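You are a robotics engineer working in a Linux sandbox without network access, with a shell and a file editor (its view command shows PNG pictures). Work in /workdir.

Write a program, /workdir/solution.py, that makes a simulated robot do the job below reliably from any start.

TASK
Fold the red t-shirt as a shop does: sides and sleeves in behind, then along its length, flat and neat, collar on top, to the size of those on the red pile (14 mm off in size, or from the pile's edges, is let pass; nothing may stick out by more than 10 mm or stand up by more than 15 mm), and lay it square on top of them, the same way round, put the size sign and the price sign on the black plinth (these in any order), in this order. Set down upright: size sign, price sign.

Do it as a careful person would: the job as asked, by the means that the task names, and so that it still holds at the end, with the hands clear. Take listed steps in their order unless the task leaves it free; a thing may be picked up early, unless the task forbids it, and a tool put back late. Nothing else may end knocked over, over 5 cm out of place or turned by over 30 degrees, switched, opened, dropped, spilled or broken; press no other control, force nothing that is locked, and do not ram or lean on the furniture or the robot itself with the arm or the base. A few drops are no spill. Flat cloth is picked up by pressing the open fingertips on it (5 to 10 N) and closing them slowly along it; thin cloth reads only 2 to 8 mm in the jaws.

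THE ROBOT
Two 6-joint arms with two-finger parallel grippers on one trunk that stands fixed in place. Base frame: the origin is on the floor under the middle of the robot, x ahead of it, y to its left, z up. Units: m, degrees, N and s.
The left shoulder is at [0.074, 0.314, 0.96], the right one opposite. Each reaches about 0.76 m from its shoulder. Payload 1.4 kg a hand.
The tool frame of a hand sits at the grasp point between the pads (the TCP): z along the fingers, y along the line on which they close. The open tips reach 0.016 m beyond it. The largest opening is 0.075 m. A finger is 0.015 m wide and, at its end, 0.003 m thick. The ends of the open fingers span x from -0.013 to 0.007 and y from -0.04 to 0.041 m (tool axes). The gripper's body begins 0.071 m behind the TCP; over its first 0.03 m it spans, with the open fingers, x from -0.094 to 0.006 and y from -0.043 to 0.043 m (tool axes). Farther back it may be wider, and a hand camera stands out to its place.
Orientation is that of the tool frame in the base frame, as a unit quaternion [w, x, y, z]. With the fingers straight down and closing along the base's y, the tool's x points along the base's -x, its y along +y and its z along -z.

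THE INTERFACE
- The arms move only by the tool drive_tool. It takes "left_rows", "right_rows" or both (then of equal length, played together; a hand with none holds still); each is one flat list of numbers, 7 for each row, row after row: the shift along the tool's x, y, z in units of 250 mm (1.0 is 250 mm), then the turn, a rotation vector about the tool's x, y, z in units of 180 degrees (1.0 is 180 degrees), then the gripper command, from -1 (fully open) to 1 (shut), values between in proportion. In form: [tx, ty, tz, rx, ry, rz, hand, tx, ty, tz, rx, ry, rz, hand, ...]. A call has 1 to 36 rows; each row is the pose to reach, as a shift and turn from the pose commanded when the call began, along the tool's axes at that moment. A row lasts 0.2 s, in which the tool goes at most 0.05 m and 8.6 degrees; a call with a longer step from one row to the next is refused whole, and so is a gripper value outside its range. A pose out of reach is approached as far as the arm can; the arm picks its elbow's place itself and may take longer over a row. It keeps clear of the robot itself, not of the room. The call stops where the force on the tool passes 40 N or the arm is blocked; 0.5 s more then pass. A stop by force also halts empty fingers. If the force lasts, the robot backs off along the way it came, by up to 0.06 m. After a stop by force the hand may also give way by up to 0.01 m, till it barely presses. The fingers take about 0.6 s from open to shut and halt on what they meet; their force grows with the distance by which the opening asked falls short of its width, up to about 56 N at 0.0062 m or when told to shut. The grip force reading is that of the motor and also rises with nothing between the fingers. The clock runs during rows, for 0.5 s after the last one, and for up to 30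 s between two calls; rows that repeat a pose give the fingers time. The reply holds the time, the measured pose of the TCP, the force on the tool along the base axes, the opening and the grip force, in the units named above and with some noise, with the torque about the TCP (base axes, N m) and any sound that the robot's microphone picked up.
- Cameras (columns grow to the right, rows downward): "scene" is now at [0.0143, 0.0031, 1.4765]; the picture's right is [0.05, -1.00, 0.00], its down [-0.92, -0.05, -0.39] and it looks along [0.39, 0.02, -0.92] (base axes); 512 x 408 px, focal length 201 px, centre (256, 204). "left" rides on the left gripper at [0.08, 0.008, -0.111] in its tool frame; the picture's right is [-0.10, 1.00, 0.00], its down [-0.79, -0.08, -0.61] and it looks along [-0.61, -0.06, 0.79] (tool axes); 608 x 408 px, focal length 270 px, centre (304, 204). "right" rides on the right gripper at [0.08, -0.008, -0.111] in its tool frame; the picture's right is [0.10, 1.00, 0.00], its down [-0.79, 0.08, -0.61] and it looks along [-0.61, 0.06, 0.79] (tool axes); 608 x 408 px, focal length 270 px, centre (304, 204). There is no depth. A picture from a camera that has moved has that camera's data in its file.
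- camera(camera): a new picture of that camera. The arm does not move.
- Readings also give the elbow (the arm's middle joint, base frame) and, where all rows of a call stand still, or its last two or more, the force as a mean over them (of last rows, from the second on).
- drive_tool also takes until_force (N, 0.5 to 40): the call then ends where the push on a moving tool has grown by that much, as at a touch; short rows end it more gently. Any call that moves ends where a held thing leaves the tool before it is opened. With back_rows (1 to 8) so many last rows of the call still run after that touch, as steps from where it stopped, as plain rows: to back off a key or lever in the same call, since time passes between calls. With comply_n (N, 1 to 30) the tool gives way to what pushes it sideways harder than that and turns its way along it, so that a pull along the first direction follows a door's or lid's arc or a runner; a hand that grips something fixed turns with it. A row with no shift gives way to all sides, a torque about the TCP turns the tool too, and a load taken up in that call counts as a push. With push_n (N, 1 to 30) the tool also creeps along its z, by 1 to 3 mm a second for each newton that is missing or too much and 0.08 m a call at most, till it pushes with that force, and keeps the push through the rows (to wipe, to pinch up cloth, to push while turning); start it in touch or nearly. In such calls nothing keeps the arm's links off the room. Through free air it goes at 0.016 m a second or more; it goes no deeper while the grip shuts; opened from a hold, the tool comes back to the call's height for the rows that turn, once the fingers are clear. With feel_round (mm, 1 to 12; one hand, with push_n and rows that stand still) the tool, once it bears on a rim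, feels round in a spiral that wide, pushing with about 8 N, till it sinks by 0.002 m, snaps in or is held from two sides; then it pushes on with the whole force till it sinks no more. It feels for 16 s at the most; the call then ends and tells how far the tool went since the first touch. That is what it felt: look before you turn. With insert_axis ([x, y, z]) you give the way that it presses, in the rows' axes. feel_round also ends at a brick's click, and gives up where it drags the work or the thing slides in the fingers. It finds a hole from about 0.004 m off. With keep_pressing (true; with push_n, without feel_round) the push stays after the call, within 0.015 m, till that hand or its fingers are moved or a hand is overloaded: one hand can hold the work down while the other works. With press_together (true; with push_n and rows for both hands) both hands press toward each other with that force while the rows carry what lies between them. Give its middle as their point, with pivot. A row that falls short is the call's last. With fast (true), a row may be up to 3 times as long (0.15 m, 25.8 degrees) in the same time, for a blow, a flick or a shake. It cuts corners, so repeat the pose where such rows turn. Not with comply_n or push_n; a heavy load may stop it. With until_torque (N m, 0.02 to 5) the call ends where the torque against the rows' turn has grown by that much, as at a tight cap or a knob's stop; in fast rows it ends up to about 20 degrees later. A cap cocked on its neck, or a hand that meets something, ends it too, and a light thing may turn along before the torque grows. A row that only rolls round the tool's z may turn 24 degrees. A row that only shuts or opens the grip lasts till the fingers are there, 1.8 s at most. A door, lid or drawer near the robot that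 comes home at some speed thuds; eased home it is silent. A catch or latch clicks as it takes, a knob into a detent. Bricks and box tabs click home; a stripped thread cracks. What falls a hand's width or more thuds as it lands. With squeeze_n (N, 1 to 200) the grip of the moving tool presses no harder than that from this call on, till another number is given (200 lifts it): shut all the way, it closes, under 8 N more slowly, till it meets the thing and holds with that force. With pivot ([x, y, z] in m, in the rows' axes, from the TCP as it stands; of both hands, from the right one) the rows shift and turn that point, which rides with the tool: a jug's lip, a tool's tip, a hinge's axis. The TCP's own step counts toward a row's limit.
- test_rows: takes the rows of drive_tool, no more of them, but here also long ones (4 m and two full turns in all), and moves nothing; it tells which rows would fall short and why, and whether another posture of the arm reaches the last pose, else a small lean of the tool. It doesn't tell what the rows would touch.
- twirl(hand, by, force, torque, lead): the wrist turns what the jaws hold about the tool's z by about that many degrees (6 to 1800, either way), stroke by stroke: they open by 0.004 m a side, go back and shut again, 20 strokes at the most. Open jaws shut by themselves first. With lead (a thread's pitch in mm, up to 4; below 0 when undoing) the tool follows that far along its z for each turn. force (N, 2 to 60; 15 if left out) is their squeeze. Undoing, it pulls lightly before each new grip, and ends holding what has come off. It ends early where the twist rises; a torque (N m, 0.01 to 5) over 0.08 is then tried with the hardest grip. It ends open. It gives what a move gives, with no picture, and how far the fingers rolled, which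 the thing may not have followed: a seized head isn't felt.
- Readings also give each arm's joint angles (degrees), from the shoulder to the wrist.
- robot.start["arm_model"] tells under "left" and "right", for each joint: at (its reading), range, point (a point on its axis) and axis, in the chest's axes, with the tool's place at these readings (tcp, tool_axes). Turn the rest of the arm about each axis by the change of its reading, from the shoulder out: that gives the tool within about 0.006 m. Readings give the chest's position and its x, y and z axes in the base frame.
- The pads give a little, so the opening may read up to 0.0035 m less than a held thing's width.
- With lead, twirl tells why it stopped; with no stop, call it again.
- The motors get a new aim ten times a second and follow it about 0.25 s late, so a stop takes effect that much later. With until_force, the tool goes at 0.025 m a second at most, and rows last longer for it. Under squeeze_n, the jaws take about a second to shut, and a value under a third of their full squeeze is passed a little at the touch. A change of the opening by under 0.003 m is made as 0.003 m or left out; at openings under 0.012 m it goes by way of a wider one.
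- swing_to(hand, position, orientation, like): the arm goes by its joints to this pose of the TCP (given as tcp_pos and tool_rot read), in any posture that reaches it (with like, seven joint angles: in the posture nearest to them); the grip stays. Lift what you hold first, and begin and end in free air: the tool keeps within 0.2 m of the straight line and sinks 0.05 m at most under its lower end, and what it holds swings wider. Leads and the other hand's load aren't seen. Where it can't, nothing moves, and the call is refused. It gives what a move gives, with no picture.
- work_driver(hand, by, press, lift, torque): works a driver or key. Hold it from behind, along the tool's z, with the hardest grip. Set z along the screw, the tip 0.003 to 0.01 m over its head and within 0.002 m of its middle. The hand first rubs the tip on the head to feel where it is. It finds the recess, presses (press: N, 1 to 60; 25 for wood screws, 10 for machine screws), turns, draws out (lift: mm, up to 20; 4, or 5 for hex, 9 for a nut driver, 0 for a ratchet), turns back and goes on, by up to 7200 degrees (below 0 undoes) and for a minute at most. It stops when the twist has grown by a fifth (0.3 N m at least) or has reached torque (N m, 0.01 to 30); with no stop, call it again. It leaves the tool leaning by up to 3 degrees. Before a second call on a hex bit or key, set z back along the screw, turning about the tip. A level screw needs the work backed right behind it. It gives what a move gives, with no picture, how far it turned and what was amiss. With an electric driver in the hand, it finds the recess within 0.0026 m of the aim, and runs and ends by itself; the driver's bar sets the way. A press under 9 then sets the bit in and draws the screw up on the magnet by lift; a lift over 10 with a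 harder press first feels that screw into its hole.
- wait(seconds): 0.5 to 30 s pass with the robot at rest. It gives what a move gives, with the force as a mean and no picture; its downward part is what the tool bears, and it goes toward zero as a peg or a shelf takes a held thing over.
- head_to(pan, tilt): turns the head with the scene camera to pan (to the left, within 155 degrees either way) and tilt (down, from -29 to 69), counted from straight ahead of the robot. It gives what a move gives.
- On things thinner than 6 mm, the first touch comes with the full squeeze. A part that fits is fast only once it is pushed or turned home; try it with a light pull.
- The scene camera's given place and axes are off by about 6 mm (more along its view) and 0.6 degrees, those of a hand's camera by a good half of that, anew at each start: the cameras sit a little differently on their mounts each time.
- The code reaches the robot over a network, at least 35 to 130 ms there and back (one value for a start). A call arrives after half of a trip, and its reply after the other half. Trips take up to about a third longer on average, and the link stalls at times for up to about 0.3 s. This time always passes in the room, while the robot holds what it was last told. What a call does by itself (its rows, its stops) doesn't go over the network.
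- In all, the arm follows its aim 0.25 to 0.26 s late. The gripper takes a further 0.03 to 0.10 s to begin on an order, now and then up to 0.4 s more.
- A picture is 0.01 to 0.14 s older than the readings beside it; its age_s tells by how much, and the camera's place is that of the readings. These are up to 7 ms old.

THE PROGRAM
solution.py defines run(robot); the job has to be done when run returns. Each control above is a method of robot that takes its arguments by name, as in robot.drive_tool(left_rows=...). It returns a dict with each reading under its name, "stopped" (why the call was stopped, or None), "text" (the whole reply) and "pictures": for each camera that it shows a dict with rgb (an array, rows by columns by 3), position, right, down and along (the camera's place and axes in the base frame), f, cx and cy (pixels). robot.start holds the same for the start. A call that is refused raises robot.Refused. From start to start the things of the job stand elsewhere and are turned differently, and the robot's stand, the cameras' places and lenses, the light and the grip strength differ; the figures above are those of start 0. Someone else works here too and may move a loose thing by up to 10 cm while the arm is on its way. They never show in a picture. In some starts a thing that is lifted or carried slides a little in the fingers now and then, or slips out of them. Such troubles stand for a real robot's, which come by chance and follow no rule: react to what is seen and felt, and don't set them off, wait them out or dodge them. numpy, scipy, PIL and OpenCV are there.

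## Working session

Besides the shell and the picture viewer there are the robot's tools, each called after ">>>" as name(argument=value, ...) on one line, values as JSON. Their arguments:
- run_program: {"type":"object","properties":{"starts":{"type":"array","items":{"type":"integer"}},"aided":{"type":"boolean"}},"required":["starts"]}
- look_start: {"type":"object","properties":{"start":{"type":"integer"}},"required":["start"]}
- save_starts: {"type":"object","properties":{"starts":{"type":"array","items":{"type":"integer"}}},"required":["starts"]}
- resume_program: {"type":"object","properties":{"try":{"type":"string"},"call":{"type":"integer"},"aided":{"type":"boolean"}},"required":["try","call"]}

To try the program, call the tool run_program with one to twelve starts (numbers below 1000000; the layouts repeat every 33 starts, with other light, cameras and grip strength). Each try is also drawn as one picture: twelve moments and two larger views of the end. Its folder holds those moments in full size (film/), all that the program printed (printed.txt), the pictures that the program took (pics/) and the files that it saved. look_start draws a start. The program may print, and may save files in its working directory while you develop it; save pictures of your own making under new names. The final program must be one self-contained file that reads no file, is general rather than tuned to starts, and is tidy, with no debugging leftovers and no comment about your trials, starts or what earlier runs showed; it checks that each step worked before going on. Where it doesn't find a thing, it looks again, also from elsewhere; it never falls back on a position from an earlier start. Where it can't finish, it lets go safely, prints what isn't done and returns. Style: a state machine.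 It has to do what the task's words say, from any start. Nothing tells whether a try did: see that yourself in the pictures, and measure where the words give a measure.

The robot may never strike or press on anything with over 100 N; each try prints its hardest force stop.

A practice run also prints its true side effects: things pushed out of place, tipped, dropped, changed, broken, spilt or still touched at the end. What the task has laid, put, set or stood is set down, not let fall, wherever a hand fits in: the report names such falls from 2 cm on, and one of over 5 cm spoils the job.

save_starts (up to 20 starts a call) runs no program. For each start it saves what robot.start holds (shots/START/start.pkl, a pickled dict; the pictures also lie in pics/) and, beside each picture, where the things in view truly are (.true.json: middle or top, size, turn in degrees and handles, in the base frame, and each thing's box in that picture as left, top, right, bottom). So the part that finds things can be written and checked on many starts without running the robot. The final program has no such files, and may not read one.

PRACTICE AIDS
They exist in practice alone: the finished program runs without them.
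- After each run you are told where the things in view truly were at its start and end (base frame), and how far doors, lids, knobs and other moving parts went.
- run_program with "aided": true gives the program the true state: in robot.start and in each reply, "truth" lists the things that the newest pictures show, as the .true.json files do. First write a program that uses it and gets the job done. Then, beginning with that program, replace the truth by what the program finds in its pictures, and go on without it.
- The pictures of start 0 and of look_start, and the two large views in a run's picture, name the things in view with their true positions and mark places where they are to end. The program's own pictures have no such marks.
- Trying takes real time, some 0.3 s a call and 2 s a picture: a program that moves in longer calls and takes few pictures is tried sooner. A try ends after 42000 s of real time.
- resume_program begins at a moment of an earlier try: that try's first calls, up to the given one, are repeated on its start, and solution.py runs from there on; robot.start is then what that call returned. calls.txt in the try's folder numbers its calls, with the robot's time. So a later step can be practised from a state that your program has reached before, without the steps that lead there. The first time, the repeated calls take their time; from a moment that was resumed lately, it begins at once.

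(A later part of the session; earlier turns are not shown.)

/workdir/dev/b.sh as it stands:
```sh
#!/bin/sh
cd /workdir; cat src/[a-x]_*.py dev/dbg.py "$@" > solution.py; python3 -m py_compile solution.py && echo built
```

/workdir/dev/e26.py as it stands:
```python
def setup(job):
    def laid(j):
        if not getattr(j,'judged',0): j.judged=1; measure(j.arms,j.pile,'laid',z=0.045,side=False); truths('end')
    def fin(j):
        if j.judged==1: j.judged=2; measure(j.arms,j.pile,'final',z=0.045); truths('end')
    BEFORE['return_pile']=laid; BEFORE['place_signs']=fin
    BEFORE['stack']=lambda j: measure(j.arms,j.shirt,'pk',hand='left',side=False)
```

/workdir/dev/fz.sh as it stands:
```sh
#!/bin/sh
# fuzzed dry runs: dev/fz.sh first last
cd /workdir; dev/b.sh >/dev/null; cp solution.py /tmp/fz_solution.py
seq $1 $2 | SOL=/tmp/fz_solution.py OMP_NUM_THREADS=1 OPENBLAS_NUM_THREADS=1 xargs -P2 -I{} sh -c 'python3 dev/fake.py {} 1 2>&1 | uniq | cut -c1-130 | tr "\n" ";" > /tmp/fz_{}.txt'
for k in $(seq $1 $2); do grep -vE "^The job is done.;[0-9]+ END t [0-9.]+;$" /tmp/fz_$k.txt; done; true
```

```bash
cd /workdir; timeout 560 dev/fz.sh 33 85; dev/b.sh dev/e26.py; grep -n -A14 "def lay_on_pile" src/e_cloth.py
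```

```text
CRASH;33 END t 340.5;  #144 t=334.4 l n=28 tip=[188.6 574.3 233.6] d=[0. 0. 0.] z=[ 0.02  0.04 -1.  ] F=[0, 0, 0] w=46.0 gf=0 wall=4   ;  #145 t=340.5 r n=28 tip=[ 188.1 -566.7  233.6] d=[ 0. -0.  0.] z=[ 0.02  0.   -1.  ] F=[0, 0, 0] w=46.0 gf=0 wall=5   ;CRASH Traceback (most recent call last):;  File "<string>", line 1760, in run;  File "<string>", line 1332, in run;  File "<string>", line 1721, in g;  File "<string>", line 1583, in flatten;  File "<string>", line 395, in print_place;AttributeError: 'NoneType' object has no attribute 'red_mask';;END t 340.5;;
CRASH;34 END t 375.4;  #157 t=369.3 l n=26 tip=[188.8 580.4 231.5] d=[-0.  0. -0.] z=[ 0.03  0.06 -1.  ] F=[0, 0, 0] w=46.0 gf=0 wall=5   ;  #158 t=375.4 r n=28 tip=[ 196.4 -589.2  231.5] d=[-0. -0. -0.] z=[ 0.06 -0.1  -0.99] F=[0, 0, 0] w=46.0 gf=0 wall=5   ;CRASH Traceback (most recent call last):;  File "<string>", line 1760, in run;  File "<string>", line 1332, in run;  File "<string>", line 1721, in g;  File "<string>", line 1583, in flatten;  File "<string>", line 395, in print_place;AttributeError: 'NoneType' object has no attribute 'red_mask';;END t 375.4;;
CRASH;35 END t 328.0;  #137 t=321.5 l n=25 tip=[180.2 572.8 233.6] d=[-0. -0.  0.] z=[-0.01  0.05 -1.  ] F=[0, 0, 0] w=46.0 gf=0 wall=5   ;  #138 t=328.0 r n=30 tip=[ 190.1 -570.9  234.1] d=[-0. -0.  0.] z=[ 0.03 -0.03 -1.  ] F=[0, 0, 0] w=46.0 gf=0 wall=5   ;CRASH Traceback (most recent call last):;  File "<string>", line 1760, in run;  File "<string>", line 1332, in run;  File "<string>", line 1721, in g;  File "<string>", line 1583, in flatten;  File "<string>", line 395, in print_place;AttributeError: 'NoneType' object has no attribute 'red_mask';;END t 328.0;;
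CRASH;36 END t 316.9;  #132 t=310.8 l n=27 tip=[180.5 559.7 234.5] d=[-0.  0.  0.] z=[-0.02  0.   -1.  ] F=[0, 0, 0] w=46.0 gf=0 wall=4   ;  #133 t=316.9 r n=28 tip=[ 178.3 -559.3  234.7] d=[-0. -0.  0.] z=[-0.03  0.01 -1.  ] F=[0, 0, 0] w=46.0 gf=0 wall=4   ;CRASH Traceback (most recent call last):;  File "<string>", line 1760, in run;  File "<string>", line 1332, in run;  File "<string>", line 1721, in g;  File "<string>", line 1583, in flatten;  File "<string>", line 395, in print_place;AttributeError: 'NoneType' object has no attribute 'red_mask';;END t 316.9;;
CRASH;37 END t 342.8;  #141 t=336.5 l n=27 tip=[176.3 562.4 231.2] d=[-0.  0.  0.] z=[-0.01 -0.03 -1.  ] F=[0, 0, 0] w=46.0 gf=0 wall=5   ;  #142 t=342.8 r n=29 tip=[ 196.4 -579.   234.2] d=[-0. -0.  0.] z=[ 0.06 -0.07 -1.  ] F=[0, 0, 0] w=46.0 gf=0 wall=5   ;CRASH Traceback (most recent call last):;  File "<string>", line 1760, in run;  File "<string>", line 1332, in run;  File "<string>", line 1721, in g;  File "<string>", line 1583, in flatten;  File "<string>", line 395, in print_place;AttributeError: 'NoneType' object has no attribute 'red_mask';;END t 342.8;;
CRASH;38 END t 337.2;  #141 t=331.1 l n=27 tip=[192.7 572.3 232.7] d=[-0.  0.  0.] z=[ 0.05  0.03 -1.  ] F=[0, 0, 0] w=46.0 gf=0 wall=4   ;  #142 t=337.2 r n=28 tip=[ 172.8 -562.1  232.9] d=[-0. -0.  0.] z=[-0.05  0.   -1.  ] F=[0, 0, 0] w=46.0 gf=0 wall=4   ;CRASH Traceback (most recent call last):;  File "<string>", line 1760, in run;  File "<string>", line 1332, in run;  File "<string>", line 1721, in g;  File "<string>", line 1583, in flatten;  File "<string>", line 395, in print_place;AttributeError: 'NoneType' object has no attribute 'red_mask';;END t 337.2;;
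CRASH;39 END t 366.9;  #152 t=360.6 l n=27 tip=[195.1 586.  233.2] d=[-0.  0.  0.] z=[ 0.04  0.09 -1.  ] F=[0, 0, 0] w=46.0 gf=0 wall=5   ;  #153 t=366.9 r n=29 tip=[ 186.5 -570.2  233.2] d=[ 0. -0.  0.] z=[ 0.01 -0.01 -1.  ] F=[0, 0, 0] w=46.0 gf=0 wall=5   ;CRASH Traceback (most recent call last):;  File "<string>", line 1760, in run;  File "<string>", line 1332, in run;  File "<string>", line 1721, in g;  File "<string>", line 1583, in flatten;  File "<string>", line 395, in print_place;AttributeError: 'NoneType' object has no attribute 'red_mask';;END t 366.9;;
CRASH;40 END t 370.9;  #158 t=365.0 l n=27 tip=[183.5 564.3 231.5] d=[-0.  0.  0.] z=[ 0.01 -0.01 -1.  ] F=[0, 0, 0] w=46.0 gf=0 wall=5   ;  #159 t=370.9 r n=27 tip=[ 187.  -579.1  235.3] d=[ 0. -0.  0.] z=[ 0.   -0.07 -1.  ] F=[0, 0, 0] w=46.0 gf=0 wall=5   ;CRASH Traceback (most recent call last):;  File "<string>", line 1760, in run;  File "<string>", line 1332, in run;  File "<string>", line 1721, in g;  File "<string>", line 1583, in flatten;  File "<string>", line 395, in print_place;AttributeError: 'NoneType' object has no attribute 'red_mask';;END t 370.9;;
CRASH;41 END t 395.1;  #166 t=389.0 l n=27 tip=[190.3 575.1 231.8] d=[-0.  0.  0.] z=[ 0.    0.06 -1.  ] F=[0, 0, 0] w=46.0 gf=0 wall=5   ;  #167 t=395.1 r n=28 tip=[ 184.4 -578.7  232.5] d=[ 0. -0.  0.] z=[-0.03 -0.08 -1.  ] F=[0, 0, 0] w=46.0 gf=0 wall=5   ;CRASH Traceback (most recent call last):;  File "<string>", line 1760, in run;  File "<string>", line 1332, in run;  File "<string>", line 1721, in g;  File "<string>", line 1583, in flatten;  File "<string>", line 395, in print_place;AttributeError: 'NoneType' object has no attribute 'red_mask';;END t 395.1;;
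CRASH;42 END t 344.2;  #141 t=338.1 l n=27 tip=[186.  570.9 231.9] d=[-0.  0.  0.] z=[ 0.04  0.01 -1.  ] F=[0, 0, 0] w=46.0 gf=0 wall=4   ;  #142 t=344.2 r n=28 tip=[ 191.5 -579.2  233.6] d=[-0. -0.  0.] z=[ 0.04 -0.06 -1.  ] F=[0, 0, 0] w=46.0 gf=0 wall=5   ;CRASH Traceback (most recent call last):;  File "<string>", line 1760, in run;  File "<string>", line 1332, in run;  File "<string>", line 1721, in g;  File "<string>", line 1583, in flatten;  File "<string>", line 395, in print_place;AttributeError: 'NoneType' object has no attribute 'red_mask';;END t 344.2;;
CRASH;43 END t 327.6;  #137 t=321.5 l n=26 tip=[180.9 569.9 234.2] d=[-0.  0.  0.] z=[-0.02  0.02 -1.  ] F=[0, 0, 0] w=46.0 gf=0 wall=4   ;  #138 t=327.6 r n=28 tip=[ 193.4 -576.1  232.5] d=[-0.  0.  0.] z=[ 0.05 -0.05 -1.  ] F=[0, 0, 0] w=46.0 gf=0 wall=4   ;CRASH Traceback (most recent call last):;  File "<string>", line 1760, in run;  File "<string>", line 1332, in run;  File "<string>", line 1721, in g;  File "<string>", line 1583, in flatten;  File "<string>", line 395, in print_place;AttributeError: 'NoneType' object has no attribute 'red_mask';;END t 327.6;;
CRASH;44 END t 304.0;  #125 t=297.9 l n=27 tip=[188.1 575.3 233.3] d=[-0.  0.  0.] z=[ 0.02  0.05 -1.  ] F=[0, 0, 0] w=46.0 gf=0 wall=4   ;  #126 t=304.0 r n=28 tip=[ 180.9 -569.5  233. ] d=[-0. -0.  0.] z=[-0.01 -0.03 -1.  ] F=[0, 0, 0] w=46.0 gf=0 wall=4   ;CRASH Traceback (most recent call last):;  File "<string>", line 1760, in run;  File "<string>", line 1332, in run;  File "<string>", line 1721, in g;  File "<string>", line 1583, in flatten;  File "<string>", line 395, in print_place;AttributeError: 'NoneType' object has no attribute 'red_mask';;END t 304.0;;
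CRASH;45 END t 313.0;  #131 t=306.9 l n=28 tip=[190.3 575.1 231.8] d=[ 0. -0.  0.] z=[ 0.    0.06 -1.  ] F=[0, 0, 0] w=46.0 gf=0 wall=4   ;  #132 t=313.0 r n=28 tip=[ 184.4 -578.7  232.5] d=[-0. -0.  0.] z=[-0.03 -0.08 -1.  ] F=[0, 0, 0] w=46.0 gf=0 wall=4   ;CRASH Traceback (most recent call last):;  File "<string>", line 1760, in run;  File "<string>", line 1332, in run;  File "<string>", line 1721, in g;  File "<string>", line 1583, in flatten;  File "<string>", line 395, in print_place;AttributeError: 'NoneType' object has no attribute 'red_mask';;END t 313.0;;
CRASH;46 END t 402.9;  #172 t=396.8 l n=26 tip=[192.7 572.3 232.7] d=[-0.  0.  0.] z=[ 0.05  0.03 -1.  ] F=[0, 0, 0] w=46.0 gf=0 wall=7   ;  #173 t=402.9 r n=28 tip=[ 172.8 -562.1  232.9] d=[-0. -0.  0.] z=[-0.05  0.   -1.  ] F=[0, 0, 0] w=46.0 gf=0 wall=7   ;CRASH Traceback (most recent call last):;  File "<string>", line 1760, in run;  File "<string>", line 1332, in run;  File "<string>", line 1721, in g;  File "<string>", line 1583, in flatten;  File "<string>", line 395, in print_place;AttributeError: 'NoneType' object has no attribute 'red_mask';;END t 402.9;;
CRASH;47 END t 373.0;  #157 t=367.1 l n=27 tip=[176.3 562.4 231.2] d=[-0.  0.  0.] z=[-0.01 -0.03 -1.  ] F=[0, 0, 0] w=46.0 gf=0 wall=5   ;  #158 t=373.0 r n=27 tip=[ 196.4 -579.   234.2] d=[0. 0. 0.] z=[ 0.06 -0.07 -1.  ] F=[0, 0, 0] w=46.0 gf=0 wall=5   ;CRASH Traceback (most recent call last):;  File "<string>", line 1760, in run;  File "<string>", line 1332, in run;  File "<string>", line 1721, in g;  File "<string>", line 1583, in flatten;  File "<string>", line 395, in print_place;AttributeError: 'NoneType' object has no attribute 'red_mask';;END t 373.0;;
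CRASH;48 END t 353.4;  #151 t=347.3 l n=27 tip=[176.3 562.4 231.2] d=[-0.  0.  0.] z=[-0.01 -0.03 -1.  ] F=[0, 0, 0] w=46.0 gf=0 wall=5   ;  #152 t=353.4 r n=28 tip=[ 196.4 -579.   234.2] d=[ 0. -0.  0.] z=[ 0.06 -0.07 -1.  ] F=[0, 0, 0] w=46.0 gf=0 wall=5   ;CRASH Traceback (most recent call last):;  File "<string>", line 1760, in run;  File "<string>", line 1332, in run;  File "<string>", line 1721, in g;  File "<string>", line 1583, in flatten;  File "<string>", line 395, in print_place;AttributeError: 'NoneType' object has no attribute 'red_mask';;END t 353.4;;
CRASH;49 END t 375.3;  #158 t=369.0 l n=26 tip=[190.1 570.5 233. ] d=[-0.  0.  0.] z=[ 0.03  0.03 -1.  ] F=[0, 0, 0] w=46.0 gf=0 wall=8   ;  #159 t=375.3 r n=29 tip=[ 184.6 -566.2  233.9] d=[ 0. -0.  0.] z=[ 0.02  0.01 -1.  ] F=[0, 0, 0] w=46.0 gf=0 wall=8   ;CRASH Traceback (most recent call last):;  File "<string>", line 1760, in run;  File "<string>", line 1332, in run;  File "<string>", line 1721, in g;  File "<string>", line 1583, in flatten;  File "<string>", line 395, in print_place;AttributeError: 'NoneType' object has no attribute 'red_mask';;END t 375.3;;
CRASH;50 END t 357.4;  #151 t=351.5 l n=28 tip=[188.1 575.3 233.3] d=[-0. -0.  0.] z=[ 0.02  0.05 -1.  ] F=[0, 0, 0] w=46.0 gf=0 wall=5   ;  #152 t=357.4 r n=27 tip=[ 180.9 -569.5  233. ] d=[-0. -0. -0.] z=[-0.01 -0.03 -1.  ] F=[0, 0, 0] w=46.0 gf=0 wall=5   ;CRASH Traceback (most recent call last):;  File "<string>", line 1760, in run;  File "<string>", line 1332, in run;  File "<string>", line 1721, in g;  File "<string>", line 1583, in flatten;  File "<string>", line 395, in print_place;AttributeError: 'NoneType' object has no attribute 'red_mask';;END t 357.4;;
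CRASH;51 END t 393.5;  #164 t=387.4 l n=26 tip=[188.6 568.  232.8] d=[-0. -0.  0.] z=[ 0.02  0.01 -1.  ] F=[0, 0, 0] w=46.0 gf=0 wall=5   ;  #165 t=393.5 r n=28 tip=[ 175.8 -557.1  236.4] d=[-0. -0.  0.] z=[-0.03  0.04 -1.  ] F=[0, 0, 0] w=46.0 gf=0 wall=5   ;CRASH Traceback (most recent call last):;  File "<string>", line 1760, in run;  File "<string>", line 1332, in run;  File "<string>", line 1721, in g;  File "<string>", line 1583, in flatten;  File "<string>", line 395, in print_place;AttributeError: 'NoneType' object has no attribute 'red_mask';;END t 393.5;;
CRASH;52 END t 392.3;  #162 t=386.2 l n=27 tip=[188.6 568.  232.8] d=[0. 0. 0.] z=[ 0.02  0.01 -1.  ] F=[0, 0, 0] w=46.0 gf=0 wall=6   ;  #163 t=392.3 r n=28 tip=[ 175.8 -557.1  236.4] d=[ 0. -0. -0.] z=[-0.03  0.04 -1.  ] F=[0, 0, 0] w=46.0 gf=0 wall=6   ;CRASH Traceback (most recent call last):;  File "<string>", line 1760, in run;  File "<string>", line 1332, in run;  File "<string>", line 1721, in g;  File "<string>", line 1583, in flatten;  File "<string>", line 395, in print_place;AttributeError: 'NoneType' object has no attribute 'red_mask';;END t 392.3;;
CRASH;53 END t 381.3;  #160 t=375.2 l n=27 tip=[184.6 567.  233.6] d=[ 0.  0. -0.] z=[ 0.01  0.02 -1.  ] F=[0, 0, 0] w=46.0 gf=0 wall=5   ;  #161 t=381.3 r n=28 tip=[ 177.2 -562.9  232.4] d=[-0. -0.  0.] z=[-0.03 -0.01 -1.  ] F=[0, 0, 0] w=46.0 gf=0 wall=5   ;CRASH Traceback (most recent call last):;  File "<string>", line 1760, in run;  File "<string>", line 1332, in run;  File "<string>", line 1721, in g;  File "<string>", line 1583, in flatten;  File "<string>", line 395, in print_place;AttributeError: 'NoneType' object has no attribute 'red_mask';;END t 381.3;;
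CRASH;54 END t 362.3;  #148 t=356.2 l n=26 tip=[180.9 569.9 234.2] d=[-0.  0.  0.] z=[-0.02  0.02 -1.  ] F=[0, 0, 0] w=46.0 gf=0 wall=5   ;  #149 t=362.3 r n=28 tip=[ 193.4 -576.1  232.5] d=[-0. -0.  0.] z=[ 0.05 -0.05 -1.  ] F=[0, 0, 0] w=46.0 gf=0 wall=6   ;CRASH Traceback (most recent call last):;  File "<string>", line 1760, in run;  File "<string>", line 1332, in run;  File "<string>", line 1721, in g;  File "<string>", line 1583, in flatten;  File "<string>", line 395, in print_place;AttributeError: 'NoneType' object has no attribute 'red_mask';;END t 362.3;;
CRASH;55 END t 366.8;  #157 t=360.7 l n=26 tip=[190.  575.1 232.9] d=[-0.  0.  0.] z=[ 0.02  0.06 -1.  ] F=[0, 0, 0] w=46.0 gf=0 wall=5   ;  #158 t=366.8 r n=28 tip=[ 181.9 -572.2  233.9] d=[-0. -0.  0.] z=[-0.01 -0.03 -1.  ] F=[0, 0, 0] w=46.0 gf=0 wall=5   ;CRASH Traceback (most recent call last):;  File "<string>", line 1760, in run;  File "<string>", line 1332, in run;  File "<string>", line 1721, in g;  File "<string>", line 1583, in flatten;  File "<string>", line 395, in print_place;AttributeError: 'NoneType' object has no attribute 'red_mask';;END t 366.8;;
CRASH;56 END t 358.4;  #147 t=352.3 l n=27 tip=[183.4 562.2 232.6] d=[0. 0. 0.] z=[-0.02  0.   -1.  ] F=[0, 0, 0] w=46.0 gf=0 wall=5   ;  #148 t=358.4 r n=28 tip=[ 179.2 -560.   235.6] d=[ 0. -0.  0.] z=[-0.03  0.01 -1.  ] F=[0, 0, 0] w=46.0 gf=0 wall=5   ;CRASH Traceback (most recent call last):;  File "<string>", line 1760, in run;  File "<string>", line 1332, in run;  File "<string>", line 1721, in g;  File "<string>", line 1583, in flatten;  File "<string>", line 395, in print_place;AttributeError: 'NoneType' object has no attribute 'red_mask';;END t 358.4;;
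CRASH;57 END t 368.9;  #154 t=362.8 l n=26 tip=[179.3 573.6 231.1] d=[-0.  0.  0.] z=[-0.01  0.05 -1.  ] F=[0, 0, 0] w=46.0 gf=0 wall=5   ;  #155 t=368.9 r n=28 tip=[ 190.6 -571.1  233.4] d=[-0. -0.  0.] z=[ 0.03 -0.03 -1.  ] F=[0, 0, 0] w=46.0 gf=0 wall=5   ;CRASH Traceback (most recent call last):;  File "<string>", line 1760, in run;  File "<string>", line 1332, in run;  File "<string>", line 1721, in g;  File "<string>", line 1583, in flatten;  File "<string>", line 395, in print_place;AttributeError: 'NoneType' object has no attribute 'red_mask';;END t 368.9;;
CRASH;58 END t 353.8;  #151 t=348.1 l n=27 tip=[188.1 575.3 233.3] d=[-0.  0. -0.] z=[ 0.02  0.05 -1.  ] F=[0, 0, 0] w=46.0 gf=0 wall=5   ;  #152 t=353.8 r n=26 tip=[ 180.9 -569.5  233. ] d=[-0. -0.  0.] z=[-0.01 -0.03 -1.  ] F=[0, 0, 0] w=46.0 gf=0 wall=5   ;CRASH Traceback (most recent call last):;  File "<string>", line 1760, in run;  File "<string>", line 1332, in run;  File "<string>", line 1721, in g;  File "<string>", line 1583, in flatten;  File "<string>", line 395, in print_place;AttributeError: 'NoneType' object has no attribute 'red_mask';;END t 353.8;;
CRASH;59 END t 376.1;  #158 t=369.8 l n=27 tip=[186.4 564.8 234.1] d=[-0. -0. -0.] z=[ 0.02 -0.01 -1.  ] F=[0, 0, 0] w=46.0 gf=0 wall=5   ;  #159 t=376.1 r n=29 tip=[ 189.5 -577.9  234. ] d=[-0. -0.  0.] z=[ 0.01 -0.06 -1.  ] F=[0, 0, 0] w=46.0 gf=0 wall=5   ;CRASH Traceback (most recent call last):;  File "<string>", line 1760, in run;  File "<string>", line 1332, in run;  File "<string>", line 1721, in g;  File "<string>", line 1583, in flatten;  File "<string>", line 395, in print_place;AttributeError: 'NoneType' object has no attribute 'red_mask';;END t 376.1;;
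< truncated lines 28-30 >
...38 t=322.4 r n=28 tip=[ 185.4 -569.3  231.7] d=[-0. -0.  0.] z=[ 0.01 -0.01 -1.  ] F=[0, 0, 0] w=46.0 gf=0 wall=4   ;CRASH Traceback (most recent call last):;  File "<string>", line 1760, in run;  File "<string>", line 1332, in run;  File "<string>", line 1721, in g;  File "<string>", line 1583, in flatten;  File "<string>", line 395, in print_place;AttributeError: 'NoneType' object has no attribute 'red_mask';;END t 322.4;;
CRASH;63 END t 380.4;  #159 t=374.3 l n=28 tip=[187.2 563.5 233.9] d=[-0.  0.  0.] z=[ 0.02 -0.01 -1.  ] F=[0, 0, 0] w=46.0 gf=0 wall=6   ;  #160 t=380.4 r n=28 tip=[ 188.6 -576.1  234.9] d=[-0. -0.  0.] z=[ 0.01 -0.05 -1.  ] F=[0, 0, 0] w=46.0 gf=0 wall=6   ;CRASH Traceback (most recent call last):;  File "<string>", line 1760, in run;  File "<string>", line 1332, in run;  File "<string>", line 1721, in g;  File "<string>", line 1583, in flatten;  File "<string>", line 395, in print_place;AttributeError: 'NoneType' object has no attribute 'red_mask';;END t 380.4;;
CRASH;64 END t 336.4;  #141 t=330.1 l n=27 tip=[187.2 563.5 233.9] d=[ 0.  0. -0.] z=[ 0.02 -0.01 -1.  ] F=[0, 0, 0] w=46.0 gf=0 wall=4   ;  #142 t=336.4 r n=29 tip=[ 188.6 -576.1  234.9] d=[-0. -0.  0.] z=[ 0.01 -0.05 -1.  ] F=[0, 0, 0] w=46.0 gf=0 wall=5   ;CRASH Traceback (most recent call last):;  File "<string>", line 1760, in run;  File "<string>", line 1332, in run;  File "<string>", line 1721, in g;  File "<string>", line 1583, in flatten;  File "<string>", line 395, in print_place;AttributeError: 'NoneType' object has no attribute 'red_mask';;END t 336.4;;
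CRASH;65 END t 298.6;  #125 t=292.3 l n=26 tip=[195.1 586.  233.2] d=[-0.  0.  0.] z=[ 0.04  0.09 -1.  ] F=[0, 0, 0] w=46.0 gf=0 wall=4   ;  #126 t=298.6 r n=29 tip=[ 186.5 -570.2  233.2] d=[-0. -0. -0.] z=[ 0.01 -0.01 -1.  ] F=[0, 0, 0] w=46.0 gf=0 wall=4   ;CRASH Traceback (most recent call last):;  File "<string>", line 1760, in run;  File "<string>", line 1332, in run;  File "<string>", line 1721, in g;  File "<string>", line 1583, in flatten;  File "<string>", line 395, in print_place;AttributeError: 'NoneType' object has no attribute 'red_mask';;END t 298.6;;
CRASH;66 END t 339.9;  #144 t=333.6 l n=26 tip=[192.2 572.1 232.6] d=[-0.  0.  0.] z=[ 0.05  0.03 -1.  ] F=[0, 0, 0] w=46.0 gf=0 wall=4   ;  #145 t=339.9 r n=29 tip=[ 173.2 -561.7  232. ] d=[-0. -0.  0.] z=[-0.05  0.01 -1.  ] F=[0, 0, 0] w=46.0 gf=0 wall=4   ;CRASH Traceback (most recent call last):;  File "<string>", line 1760, in run;  File "<string>", line 1332, in run;  File "<string>", line 1721, in g;  File "<string>", line 1583, in flatten;  File "<string>", line 395, in print_place;AttributeError: 'NoneType' object has no attribute 'red_mask';;END t 339.9;;
CRASH;67 END t 362.6;  #151 t=356.5 l n=27 tip=[188.  573.8 231.9] d=[-0.  0.  0.] z=[ 0.04  0.01 -1.  ] F=[0, 0, 0] w=46.0 gf=0 wall=5   ;  #152 t=362.6 r n=28 tip=[ 192.3 -580.9  233.4] d=[-0. -0.  0.] z=[ 0.04 -0.06 -1.  ] F=[0, 0, 0] w=46.0 gf=0 wall=5   ;CRASH Traceback (most recent call last):;  File "<string>", line 1760, in run;  File "<string>", line 1332, in run;  File "<string>", line 1721, in g;  File "<string>", line 1583, in flatten;  File "<string>", line 395, in print_place;AttributeError: 'NoneType' object has no attribute 'red_mask';;END t 362.6;;
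CRASH;68 END t 314.6;  #131 t=308.3 l n=26 tip=[180.2 572.8 233.6] d=[-0. -0.  0.] z=[-0.01  0.05 -1.  ] F=[0, 0, 0] w=46.0 gf=0 wall=4   ;  #132 t=314.6 r n=29 tip=[ 190.1 -570.9  234.1] d=[-0. -0.  0.] z=[ 0.03 -0.03 -1.  ] F=[0, 0, 0] w=46.0 gf=0 wall=4   ;CRASH Traceback (most recent call last):;  File "<string>", line 1760, in run;  File "<string>", line 1332, in run;  File "<string>", line 1721, in g;  File "<string>", line 1583, in flatten;  File "<string>", line 395, in print_place;AttributeError: 'NoneType' object has no attribute 'red_mask';;END t 314.6;;
CRASH;69 END t 312.8;  #131 t=306.7 l n=27 tip=[184.6 567.  233.6] d=[ 0.  0. -0.] z=[ 0.01  0.02 -1.  ] F=[0, 0, 0] w=46.0 gf=0 wall=4   ;  #132 t=312.8 r n=28 tip=[ 177.2 -562.9  232.4] d=[-0. -0.  0.] z=[-0.03 -0.01 -1.  ] F=[0, 0, 0] w=46.0 gf=0 wall=4   ;CRASH Traceback (most recent call last):;  File "<string>", line 1760, in run;  File "<string>", line 1332, in run;  File "<string>", line 1721, in g;  File "<string>", line 1583, in flatten;  File "<string>", line 395, in print_place;AttributeError: 'NoneType' object has no attribute 'red_mask';;END t 312.8;;
CRASH;70 END t 342.8;  #141 t=336.7 l n=27 tip=[192.2 572.8 233.7] d=[-0.  0.  0.] z=[ 0.05  0.03 -1.  ] F=[0, 0, 0] w=46.0 gf=0 wall=5   ;  #142 t=342.8 r n=28 tip=[ 171.8 -561.3  232. ] d=[-0. -0.  0.] z=[-0.05  0.   -1.  ] F=[0, 0, 0] w=46.0 gf=0 wall=5   ;CRASH Traceback (most recent call last):;  File "<string>", line 1760, in run;  File "<string>", line 1332, in run;  File "<string>", line 1721, in g;  File "<string>", line 1583, in flatten;  File "<string>", line 395, in print_place;AttributeError: 'NoneType' object has no attribute 'red_mask';;END t 342.8;;
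CRASH;71 END t 333.0;  #141 t=326.9 l n=27 tip=[188.8 580.4 231.5] d=[-0.  0.  0.] z=[ 0.03  0.06 -1.  ] F=[0, 0, 0] w=46.0 gf=0 wall=4   ;  #142 t=333.0 r n=28 tip=[ 196.4 -589.2  231.5] d=[-0. -0.  0.] z=[ 0.06 -0.1  -0.99] F=[0, 0, 0] w=46.0 gf=0 wall=4   ;CRASH Traceback (most recent call last):;  File "<string>", line 1760, in run;  File "<string>", line 1332, in run;  File "<string>", line 1721, in g;  File "<string>", line 1583, in flatten;  File "<string>", line 395, in print_place;AttributeError: 'NoneType' object has no attribute 'red_mask';;END t 333.0;;
CRASH;72 END t 359.6;  #151 t=353.7 l n=27 tip=[190.  575.1 232.9] d=[-0.  0.  0.] z=[ 0.02  0.06 -1.  ] F=[0, 0, 0] w=46.0 gf=0 wall=5   ;  #152 t=359.6 r n=27 tip=[ 181.9 -572.2  233.9] d=[-0. -0.  0.] z=[-0.01 -0.03 -1.  ] F=[0, 0, 0] w=46.0 gf=0 wall=5   ;CRASH Traceback (most recent call last):;  File "<string>", line 1760, in run;  File "<string>", line 1332, in run;  File "<string>", line 1721, in g;  File "<string>", line 1583, in flatten;  File "<string>", line 395, in print_place;AttributeError: 'NoneType' object has no attribute 'red_mask';;END t 359.6;;
CRASH;73 END t 369.6;  #157 t=363.5 l n=26 tip=[183.5 564.3 231.5] d=[-0.  0.  0.] z=[ 0.01 -0.01 -1.  ] F=[0, 0, 0] w=46.0 gf=0 wall=5   ;  #158 t=369.6 r n=28 tip=[ 187.  -579.1  235.3] d=[ 0. -0. -0.] z=[ 0.   -0.07 -1.  ] F=[0, 0, 0] w=46.0 gf=0 wall=5   ;CRASH Traceback (most recent call last):;  File "<string>", line 1760, in run;  File "<string>", line 1332, in run;  File "<string>", line 1721, in g;  File "<string>", line 1583, in flatten;  File "<string>", line 395, in print_place;AttributeError: 'NoneType' object has no attribute 'red_mask';;END t 369.6;;
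CRASH;74 END t 402.4;  #167 t=396.1 l n=26 tip=[183.4 562.2 232.6] d=[-0.  0.  0.] z=[-0.02  0.   -1.  ] F=[0, 0, 0] w=46.0 gf=0 wall=6   ;  #168 t=402.4 r n=29 tip=[ 179.2 -560.   235.6] d=[-0. -0.  0.] z=[-0.03  0.01 -1.  ] F=[0, 0, 0] w=46.0 gf=0 wall=6   ;CRASH Traceback (most recent call last):;  File "<string>", line 1760, in run;  File "<string>", line 1332, in run;  File "<string>", line 1721, in g;  File "<string>", line 1583, in flatten;  File "<string>", line 395, in print_place;AttributeError: 'NoneType' object has no attribute 'red_mask';;END t 402.4;;
CRASH;75 END t 344.5;  #142 t=338.4 l n=26 tip=[192.7 572.3 232.7] d=[-0.  0.  0.] z=[ 0.05  0.03 -1.  ] F=[0, 0, 0] w=46.0 gf=0 wall=5   ;  #143 t=344.5 r n=28 tip=[ 172.8 -562.1  232.9] d=[ 0. -0.  0.] z=[-0.05  0.   -1.  ] F=[0, 0, 0] w=46.0 gf=0 wall=5   ;CRASH Traceback (most recent call last):;  File "<string>", line 1760, in run;  File "<string>", line 1332, in run;  File "<string>", line 1721, in g;  File "<string>", line 1583, in flatten;  File "<string>", line 395, in print_place;AttributeError: 'NoneType' object has no attribute 'red_mask';;END t 344.5;;
CRASH;76 END t 349.8;  #147 t=343.9 l n=27 tip=[188.8 575.  233.3] d=[-0.  0.  0.] z=[ 0.02  0.06 -1.  ] F=[0, 0, 0] w=46.0 gf=0 wall=5   ;  #148 t=349.8 r n=27 tip=[ 180.9 -571.5  233.3] d=[-0. -0.  0.] z=[-0.01 -0.04 -1.  ] F=[0, 0, 0] w=46.0 gf=0 wall=5   ;CRASH Traceback (most recent call last):;  File "<string>", line 1760, in run;  File "<string>", line 1332, in run;  File "<string>", line 1721, in g;  File "<string>", line 1583, in flatten;  File "<string>", line 395, in print_place;AttributeError: 'NoneType' object has no attribute 'red_mask';;END t 349.8;;
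CRASH;77 END t 305.0;  #125 t=299.1 l n=28 tip=[192.2 572.8 233.7] d=[-0.  0.  0.] z=[ 0.05  0.03 -1.  ] F=[0, 0, 0] w=46.0 gf=0 wall=4   ;  #126 t=305.0 r n=27 tip=[ 171.8 -561.3  232. ] d=[-0. -0.  0.] z=[-0.05  0.   -1.  ] F=[0, 0, 0] w=46.0 gf=0 wall=4   ;CRASH Traceback (most recent call last):;  File "<string>", line 1760, in run;  File "<string>", line 1332, in run;  File "<string>", line 1721, in g;  File "<string>", line 1583, in flatten;  File "<string>", line 395, in print_place;AttributeError: 'NoneType' object has no attribute 'red_mask';;END t 305.0;;
CRASH;78 END t 314.2;  #131 t=307.9 l n=26 tip=[186.4 564.8 234.1] d=[-0.  0.  0.] z=[ 0.02 -0.01 -1.  ] F=[0, 0, 0] w=46.0 gf=0 wall=4   ;  #132 t=314.2 r n=29 tip=[ 189.5 -577.9  234. ] d=[-0.  0.  0.] z=[ 0.01 -0.06 -1.  ] F=[0, 0, 0] w=46.0 gf=0 wall=4   ;CRASH Traceback (most recent call last):;  File "<string>", line 1760, in run;  File "<string>", line 1332, in run;  File "<string>", line 1721, in g;  File "<string>", line 1583, in flatten;  File "<string>", line 395, in print_place;AttributeError: 'NoneType' object has no attribute 'red_mask';;END t 314.2;;
CRASH;79 END t 410.7;  #172 t=404.6 l n=27 tip=[181.5 566.1 231.6] d=[-0.  0.  0.] z=[-0.    0.02 -1.  ] F=[0, 0, 0] w=46.0 gf=0 wall=7   ;  #173 t=410.7 r n=28 tip=[ 187.7 -567.7  232.8] d=[-0. -0.  0.] z=[ 0.03 -0.01 -1.  ] F=[0, 0, 0] w=46.0 gf=0 wall=7   ;CRASH Traceback (most recent call last):;  File "<string>", line 1760, in run;  File "<string>", line 1332, in run;  File "<string>", line 1721, in g;  File "<string>", line 1583, in flatten;  File "<string>", line 395, in print_place;AttributeError: 'NoneType' object has no attribute 'red_mask';;END t 410.7;;
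CRASH;80 END t 378.1;  #158 t=372.2 l n=27 tip=[185.8 571.7 233.3] d=[-0.  0.  0.] z=[ 0.02  0.04 -1.  ] F=[0, 0, 0] w=46.0 gf=0 wall=5   ;  #159 t=378.1 r n=27 tip=[ 185.  -574.4  234.2] d=[-0. -0.  0.] z=[ 0.02 -0.04 -1.  ] F=[0, 0, 0] w=46.0 gf=0 wall=5   ;CRASH Traceback (most recent call last):;  File "<string>", line 1760, in run;  File "<string>", line 1332, in run;  File "<string>", line 1721, in g;  File "<string>", line 1583, in flatten;  File "<string>", line 395, in print_place;AttributeError: 'NoneType' object has no attribute 'red_mask';;END t 378.1;;
CRASH;81 END t 352.2;  #151 t=346.3 l n=27 tip=[188.8 575.  233.3] d=[0. 0. 0.] z=[ 0.02  0.06 -1.  ] F=[0, 0, 0] w=46.0 gf=0 wall=5   ;  #152 t=352.2 r n=27 tip=[ 180.9 -571.5  233.3] d=[ 0. -0.  0.] z=[-0.01 -0.04 -1.  ] F=[0, 0, 0] w=46.0 gf=0 wall=5   ;CRASH Traceback (most recent call last):;  File "<string>", line 1760, in run;  File "<string>", line 1332, in run;  File "<string>", line 1721, in g;  File "<string>", line 1583, in flatten;  File "<string>", line 395, in print_place;AttributeError: 'NoneType' object has no attribute 'red_mask';;END t 352.2;;
CRASH;82 END t 385.9;  #158 t=379.8 l n=27 tip=[190.1 570.5 233. ] d=[-0.  0.  0.] z=[ 0.03  0.03 -1.  ] F=[0, 0, 0] w=46.0 gf=0 wall=8   ;  #159 t=385.9 r n=28 tip=[ 184.6 -566.2  233.9] d=[-0. -0.  0.] z=[ 0.02  0.01 -1.  ] F=[0, 0, 0] w=46.0 gf=0 wall=8   ;CRASH Traceback (most recent call last):;  File "<string>", line 1760, in run;  File "<string>", line 1332, in run;  File "<string>", line 1721, in g;  File "<string>", line 1583, in flatten;  File "<string>", line 395, in print_place;AttributeError: 'NoneType' object has no attribute 'red_mask';;END t 385.9;;
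CRASH;83 END t 356.4;  #151 t=350.5 l n=27 tip=[188.1 575.3 233.3] d=[-0.  0.  0.] z=[ 0.02  0.05 -1.  ] F=[0, 0, 0] w=46.0 gf=0 wall=5   ;  #152 t=356.4 r n=27 tip=[ 180.9 -569.5  233. ] d=[-0. -0.  0.] z=[-0.01 -0.03 -1.  ] F=[0, 0, 0] w=46.0 gf=0 wall=5   ;CRASH Traceback (most recent call last):;  File "<string>", line 1760, in run;  File "<string>", line 1332, in run;  File "<string>", line 1721, in g;  File "<string>", line 1583, in flatten;  File "<string>", line 395, in print_place;AttributeError: 'NoneType' object has no attribute 'red_mask';;END t 356.4;;
CRASH;84 END t 387.2;  #163 t=381.3 l n=28 tip=[189.5 571.7 233.5] d=[-0.  0.  0.] z=[ 0.03  0.03 -1.  ] F=[0, 0, 0] w=46.0 gf=0 wall=5   ;  #164 t=387.2 r n=27 tip=[ 184.  -564.9  233.6] d=[-0. -0.  0.] z=[ 0.02  0.01 -1.  ] F=[0, 0, 0] w=46.0 gf=0 wall=5   ;CRASH Traceback (most recent call last):;  File "<string>", line 1760, in run;  File "<string>", line 1332, in run;  File "<string>", line 1721, in g;  File "<string>", line 1583, in flatten;  File "<string>", line 395, in print_place;AttributeError: 'NoneType' object has no attribute 'red_mask';;END t 387.2;;
CRASH;85 END t 389.8;  #161 t=383.5 l n=26 tip=[190.3 575.1 231.8] d=[-0.  0.  0.] z=[ 0.    0.06 -1.  ] F=[0, 0, 0] w=46.0 gf=0 wall=7   ;  #162 t=389.8 r n=29 tip=[ 184.4 -578.7  232.5] d=[ 0. -0.  0.] z=[-0.03 -0.08 -1.  ] F=[0, 0, 0] w=46.0 gf=0 wall=7   ;CRASH Traceback (most recent call last):;  File "<string>", line 1760, in run;  File "<string>", line 1332, in run;  File "<string>", line 1721, in g;  File "<string>", line 1583, in flatten;  File "<string>", line 395, in print_place;AttributeError: 'NoneType' object has no attribute 'red_mask';;END t 389.8;;
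built
250:def lay_on_pile(arms, held, pile):
251-    """Hangs the package over the pile's near edge, lays it down from there and brushes the shoulders out."""
252-    v = LAY_GRIP[1] + 0.002
253-    paths = {hand: [lay_pose(hand, pile, u + 0.004 + ahead, v, PILE_TOP + z) for ahead, z in LAY_PATH]
254-             for hand, u in held.items()}
255-    carry(arms, {hand: path[:1] for hand, path in paths.items()}, 0.1)
256-    carry(arms, {hand: path[1:] for hand, path in paths.items()}, 0.08)
257-    arms.grip(HANDS, PINCH_OPENING, 2)
258-    for ahead, opening in ((0.027, 0.07), (0.057, PINCH_OPENING)):  # the shoulders fall once the outer finger is clear
259-        ends = {hand: lay_pose(hand, pile, u + ahead, v, PILE_TOP + 0.024) for hand, u in held.items()}
260-        arms.follow({hand: [(tip + UP * abs(rot[2, 1]) * opening / 2, rot)] for hand, (tip, rot) in ends.items()},
261-                    opening, speed=0.05)
262-    arms.rise(HANDS, PILE_TOP + 0.06)
263-
264-
```

```bash
cd /workdir && cat dev/fz.sh && cat dev/b.sh && wc -l src/*.py && grep -n "print_place" -r src dev | cut -c1-200 && sed -n 1,200p dev/fake.py
```

```text
#!/bin/sh
# fuzzed dry runs: dev/fz.sh first last
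cd /workdir; dev/b.sh >/dev/null; cp solution.py /tmp/fz_solution.py
seq $1 $2 | SOL=/tmp/fz_solution.py OMP_NUM_THREADS=1 OPENBLAS_NUM_THREADS=1 xargs -P2 -I{} sh -c 'python3 dev/fake.py {} 1 2>&1 | uniq | cut -c1-130 | tr "\n" ";" > /tmp/fz_{}.txt'
for k in $(seq $1 $2); do grep -vE "^The job is done.;[0-9]+ END t [0-9.]+;$" /tmp/fz_$k.txt; done; true
#!/bin/sh
cd /workdir; cat src/[a-x]_*.py dev/dbg.py "$@" > solution.py; python3 -m py_compile solution.py && echo built
  223 src/a_geom.py
  190 src/b_view.py
  101 src/b_view2.py
  132 src/c_cal.py
  172 src/d_arms.py
  272 src/e_cloth.py
  103 src/e_pile.py
  107 src/f_signs.py
  322 src/g_job.py
 1622 total
src/g_job.py:283:        if (beyond > LET_PASS).sum() < 0.02 * len(beyond) and print_place(view, self.pile, STACK_TOP) < 0:
src/b_view.py:170:def print_place(view, frame, top):
src/b_view.py:183:        if score > 0.6 and print_place(view, frame, top) < (0.04 if near else 0):
"""dry run of solution.py against a kinematic stand-in (checks script errors, reach and row limits only)"""
import os,sys,pickle,shutil
sys.path.insert(0,'/workdir/dev')
import lay as LAY
k=int(sys.argv[1]); d='/tmp/fake_start%d'%k; shutil.rmtree(d,ignore_errors=True); os.makedirs(d); os.chdir(d)
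exec(open(os.environ.get('SOL','/workdir/solution.py')).read())
D=LAY.lay(k); cv=lambda f:Frame(f.origin,f.yaw); SG={n:sign_block(cv(f)) for n,f in D['signs'].items()}; W=[0.003]
class Fake:
    class Refused(Exception): pass
    def __init__(s):
        s.start=pickle.load(open('/workdir/shots/%d/start.pkl'%(k%33),'rb')); s.t=0; s.cmd={}; s.pose={}; s.w={h:0.075 for h in HANDS}
        for h in HANDS:
            w,x,y,z=s.start[h+'_tool_rot']; s.pose[h]=(np.array(s.start[h+'_tcp_pos']),Rotation.from_quat([x,y,z,w]).as_matrix())
    def r(s):
        o=dict(t=round(s.t,1),stopped=None,text='',pictures={})
        for h in HANDS:
            x,y,z,w=Rotation.from_matrix(s.pose[h][1]).as_quat()
            o.update({h+'_tcp_pos':s.pose[h][0].tolist(),h+'_tool_rot':[w,x,y,z],h+'_force':[0,0,0],h+'_gripper_width':s.w[h],h+'_finger_force':0})
        return o
    def wait(s,seconds): s.t+=seconds; return s.r()
    def head_to(s,**k): return s.r()
    def camera(s,camera): o=s.r(); o['pictures'][camera]=s.start['pictures'][camera]; return o
    def drive_tool(s,**kw):
        n=set()
        for h in HANDS:
            if h+'_rows' in kw:
                rows=np.array(kw[h+'_rows']).reshape(-1,7); n.add(len(rows)); p0,R0=s.cmd.get(h,s.pose[h]); p,R=p0,R0; assert len(rows)<=36
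                for r in rows:
                    p2,R2=p0+R0@r[:3]*0.25,R0@exp_turn(r[3:6]*np.pi)
                    m=3 if kw.get('fast') else 1; assert np.linalg.norm(p2-p)<=0.05*m and np.degrees(np.linalg.norm(log_turn(R.T@R2)))<=8.6*m,'row too long'
                    P=Posture(h,p2,R2)
                    if P.slack<0.003 or np.any(np.abs(P.joints)>(145,116,172,88,80,117)): log('UNREACHABLE',STATE[0],h,p2,P.joints.round(0),P.slack)
                    p,R=p2,R2
                s.cmd[h]=s.pose[h]=(p,R); s.w[h]=max((1-rows[-1,6])/2*0.075,W[0])
        for h in HANDS:
            p,R=s.pose[h]; z=J[0].arms.tip(h,(p,R))[0][2] if J else 9; s.pose[h]=(p+UP*max(0,TABLE-z),R)
        assert len(n)==1; s.t+=0.5+0.2*n.pop(); return s.r()
J=[]
def survey(self):
    J.append(self); self.park(); self.shirt=cv(D['shirt']); self.pile=cv(D['pile']); self.plinth=cv(D['plinth']); self.edge=D['edge']+0.003
    self.table=np.array([(self.edge,0.55),(0.9,0.55),(0.9,-0.7),(self.edge,-0.7)]); self.choose_spot(); log('spot',fr(self.spot)); return self.clear_room
Job.survey=survey
Arms.look=lambda s,c:None
Job.find_shirt=Job.find_package=Job.find_pile=lambda *a,**k:None
Job.locate_sign=lambda s,v,n:SG[n]
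find_plinth=lambda *a:cv(D['plinth'])
find_sleeve=lambda v,shirt,s:shirt.moved(*SHOULDER*(1,s),s*15).moved(*-SHOULDER*(1,s))
shoulder_corner=lambda v,strip,s:strip.at(0.33,0.064*s)
def block_edges(view,frame,polygon,top):
    a=np.linspace(0,1,30)[:,None,None]; return frame.world((polygon+(np.roll(polygon,-1,0)-polygon)*a).reshape(-1,2))
_m=move_sign
def move_sign(arms,sign,grip,goal,route):
    W[0]=grip.span; _m(arms,sign,grip,goal,route); W[0]=0.003
    SG[min(SG,key=lambda n:SG[n].frame.distance(sign.frame))]=goal
if os.path.exists('/workdir/dev/fake2.py'): exec(open('/workdir/dev/fake2.py').read())
def setup(job): pass
run(Fake()); LOG.close()
L=open('log.txt').read().split('\n'); _print(k,'\n'.join([x[:170] for x in L if x.startswith(('UNREACH',))][:2]+[x[:170] for x in L if x.startswith(('  MOVE','END'))][-int(sys.argv[2]):]))
if any('CRASH' in x for x in L): _print('\n'.join(L[-12:]))
```

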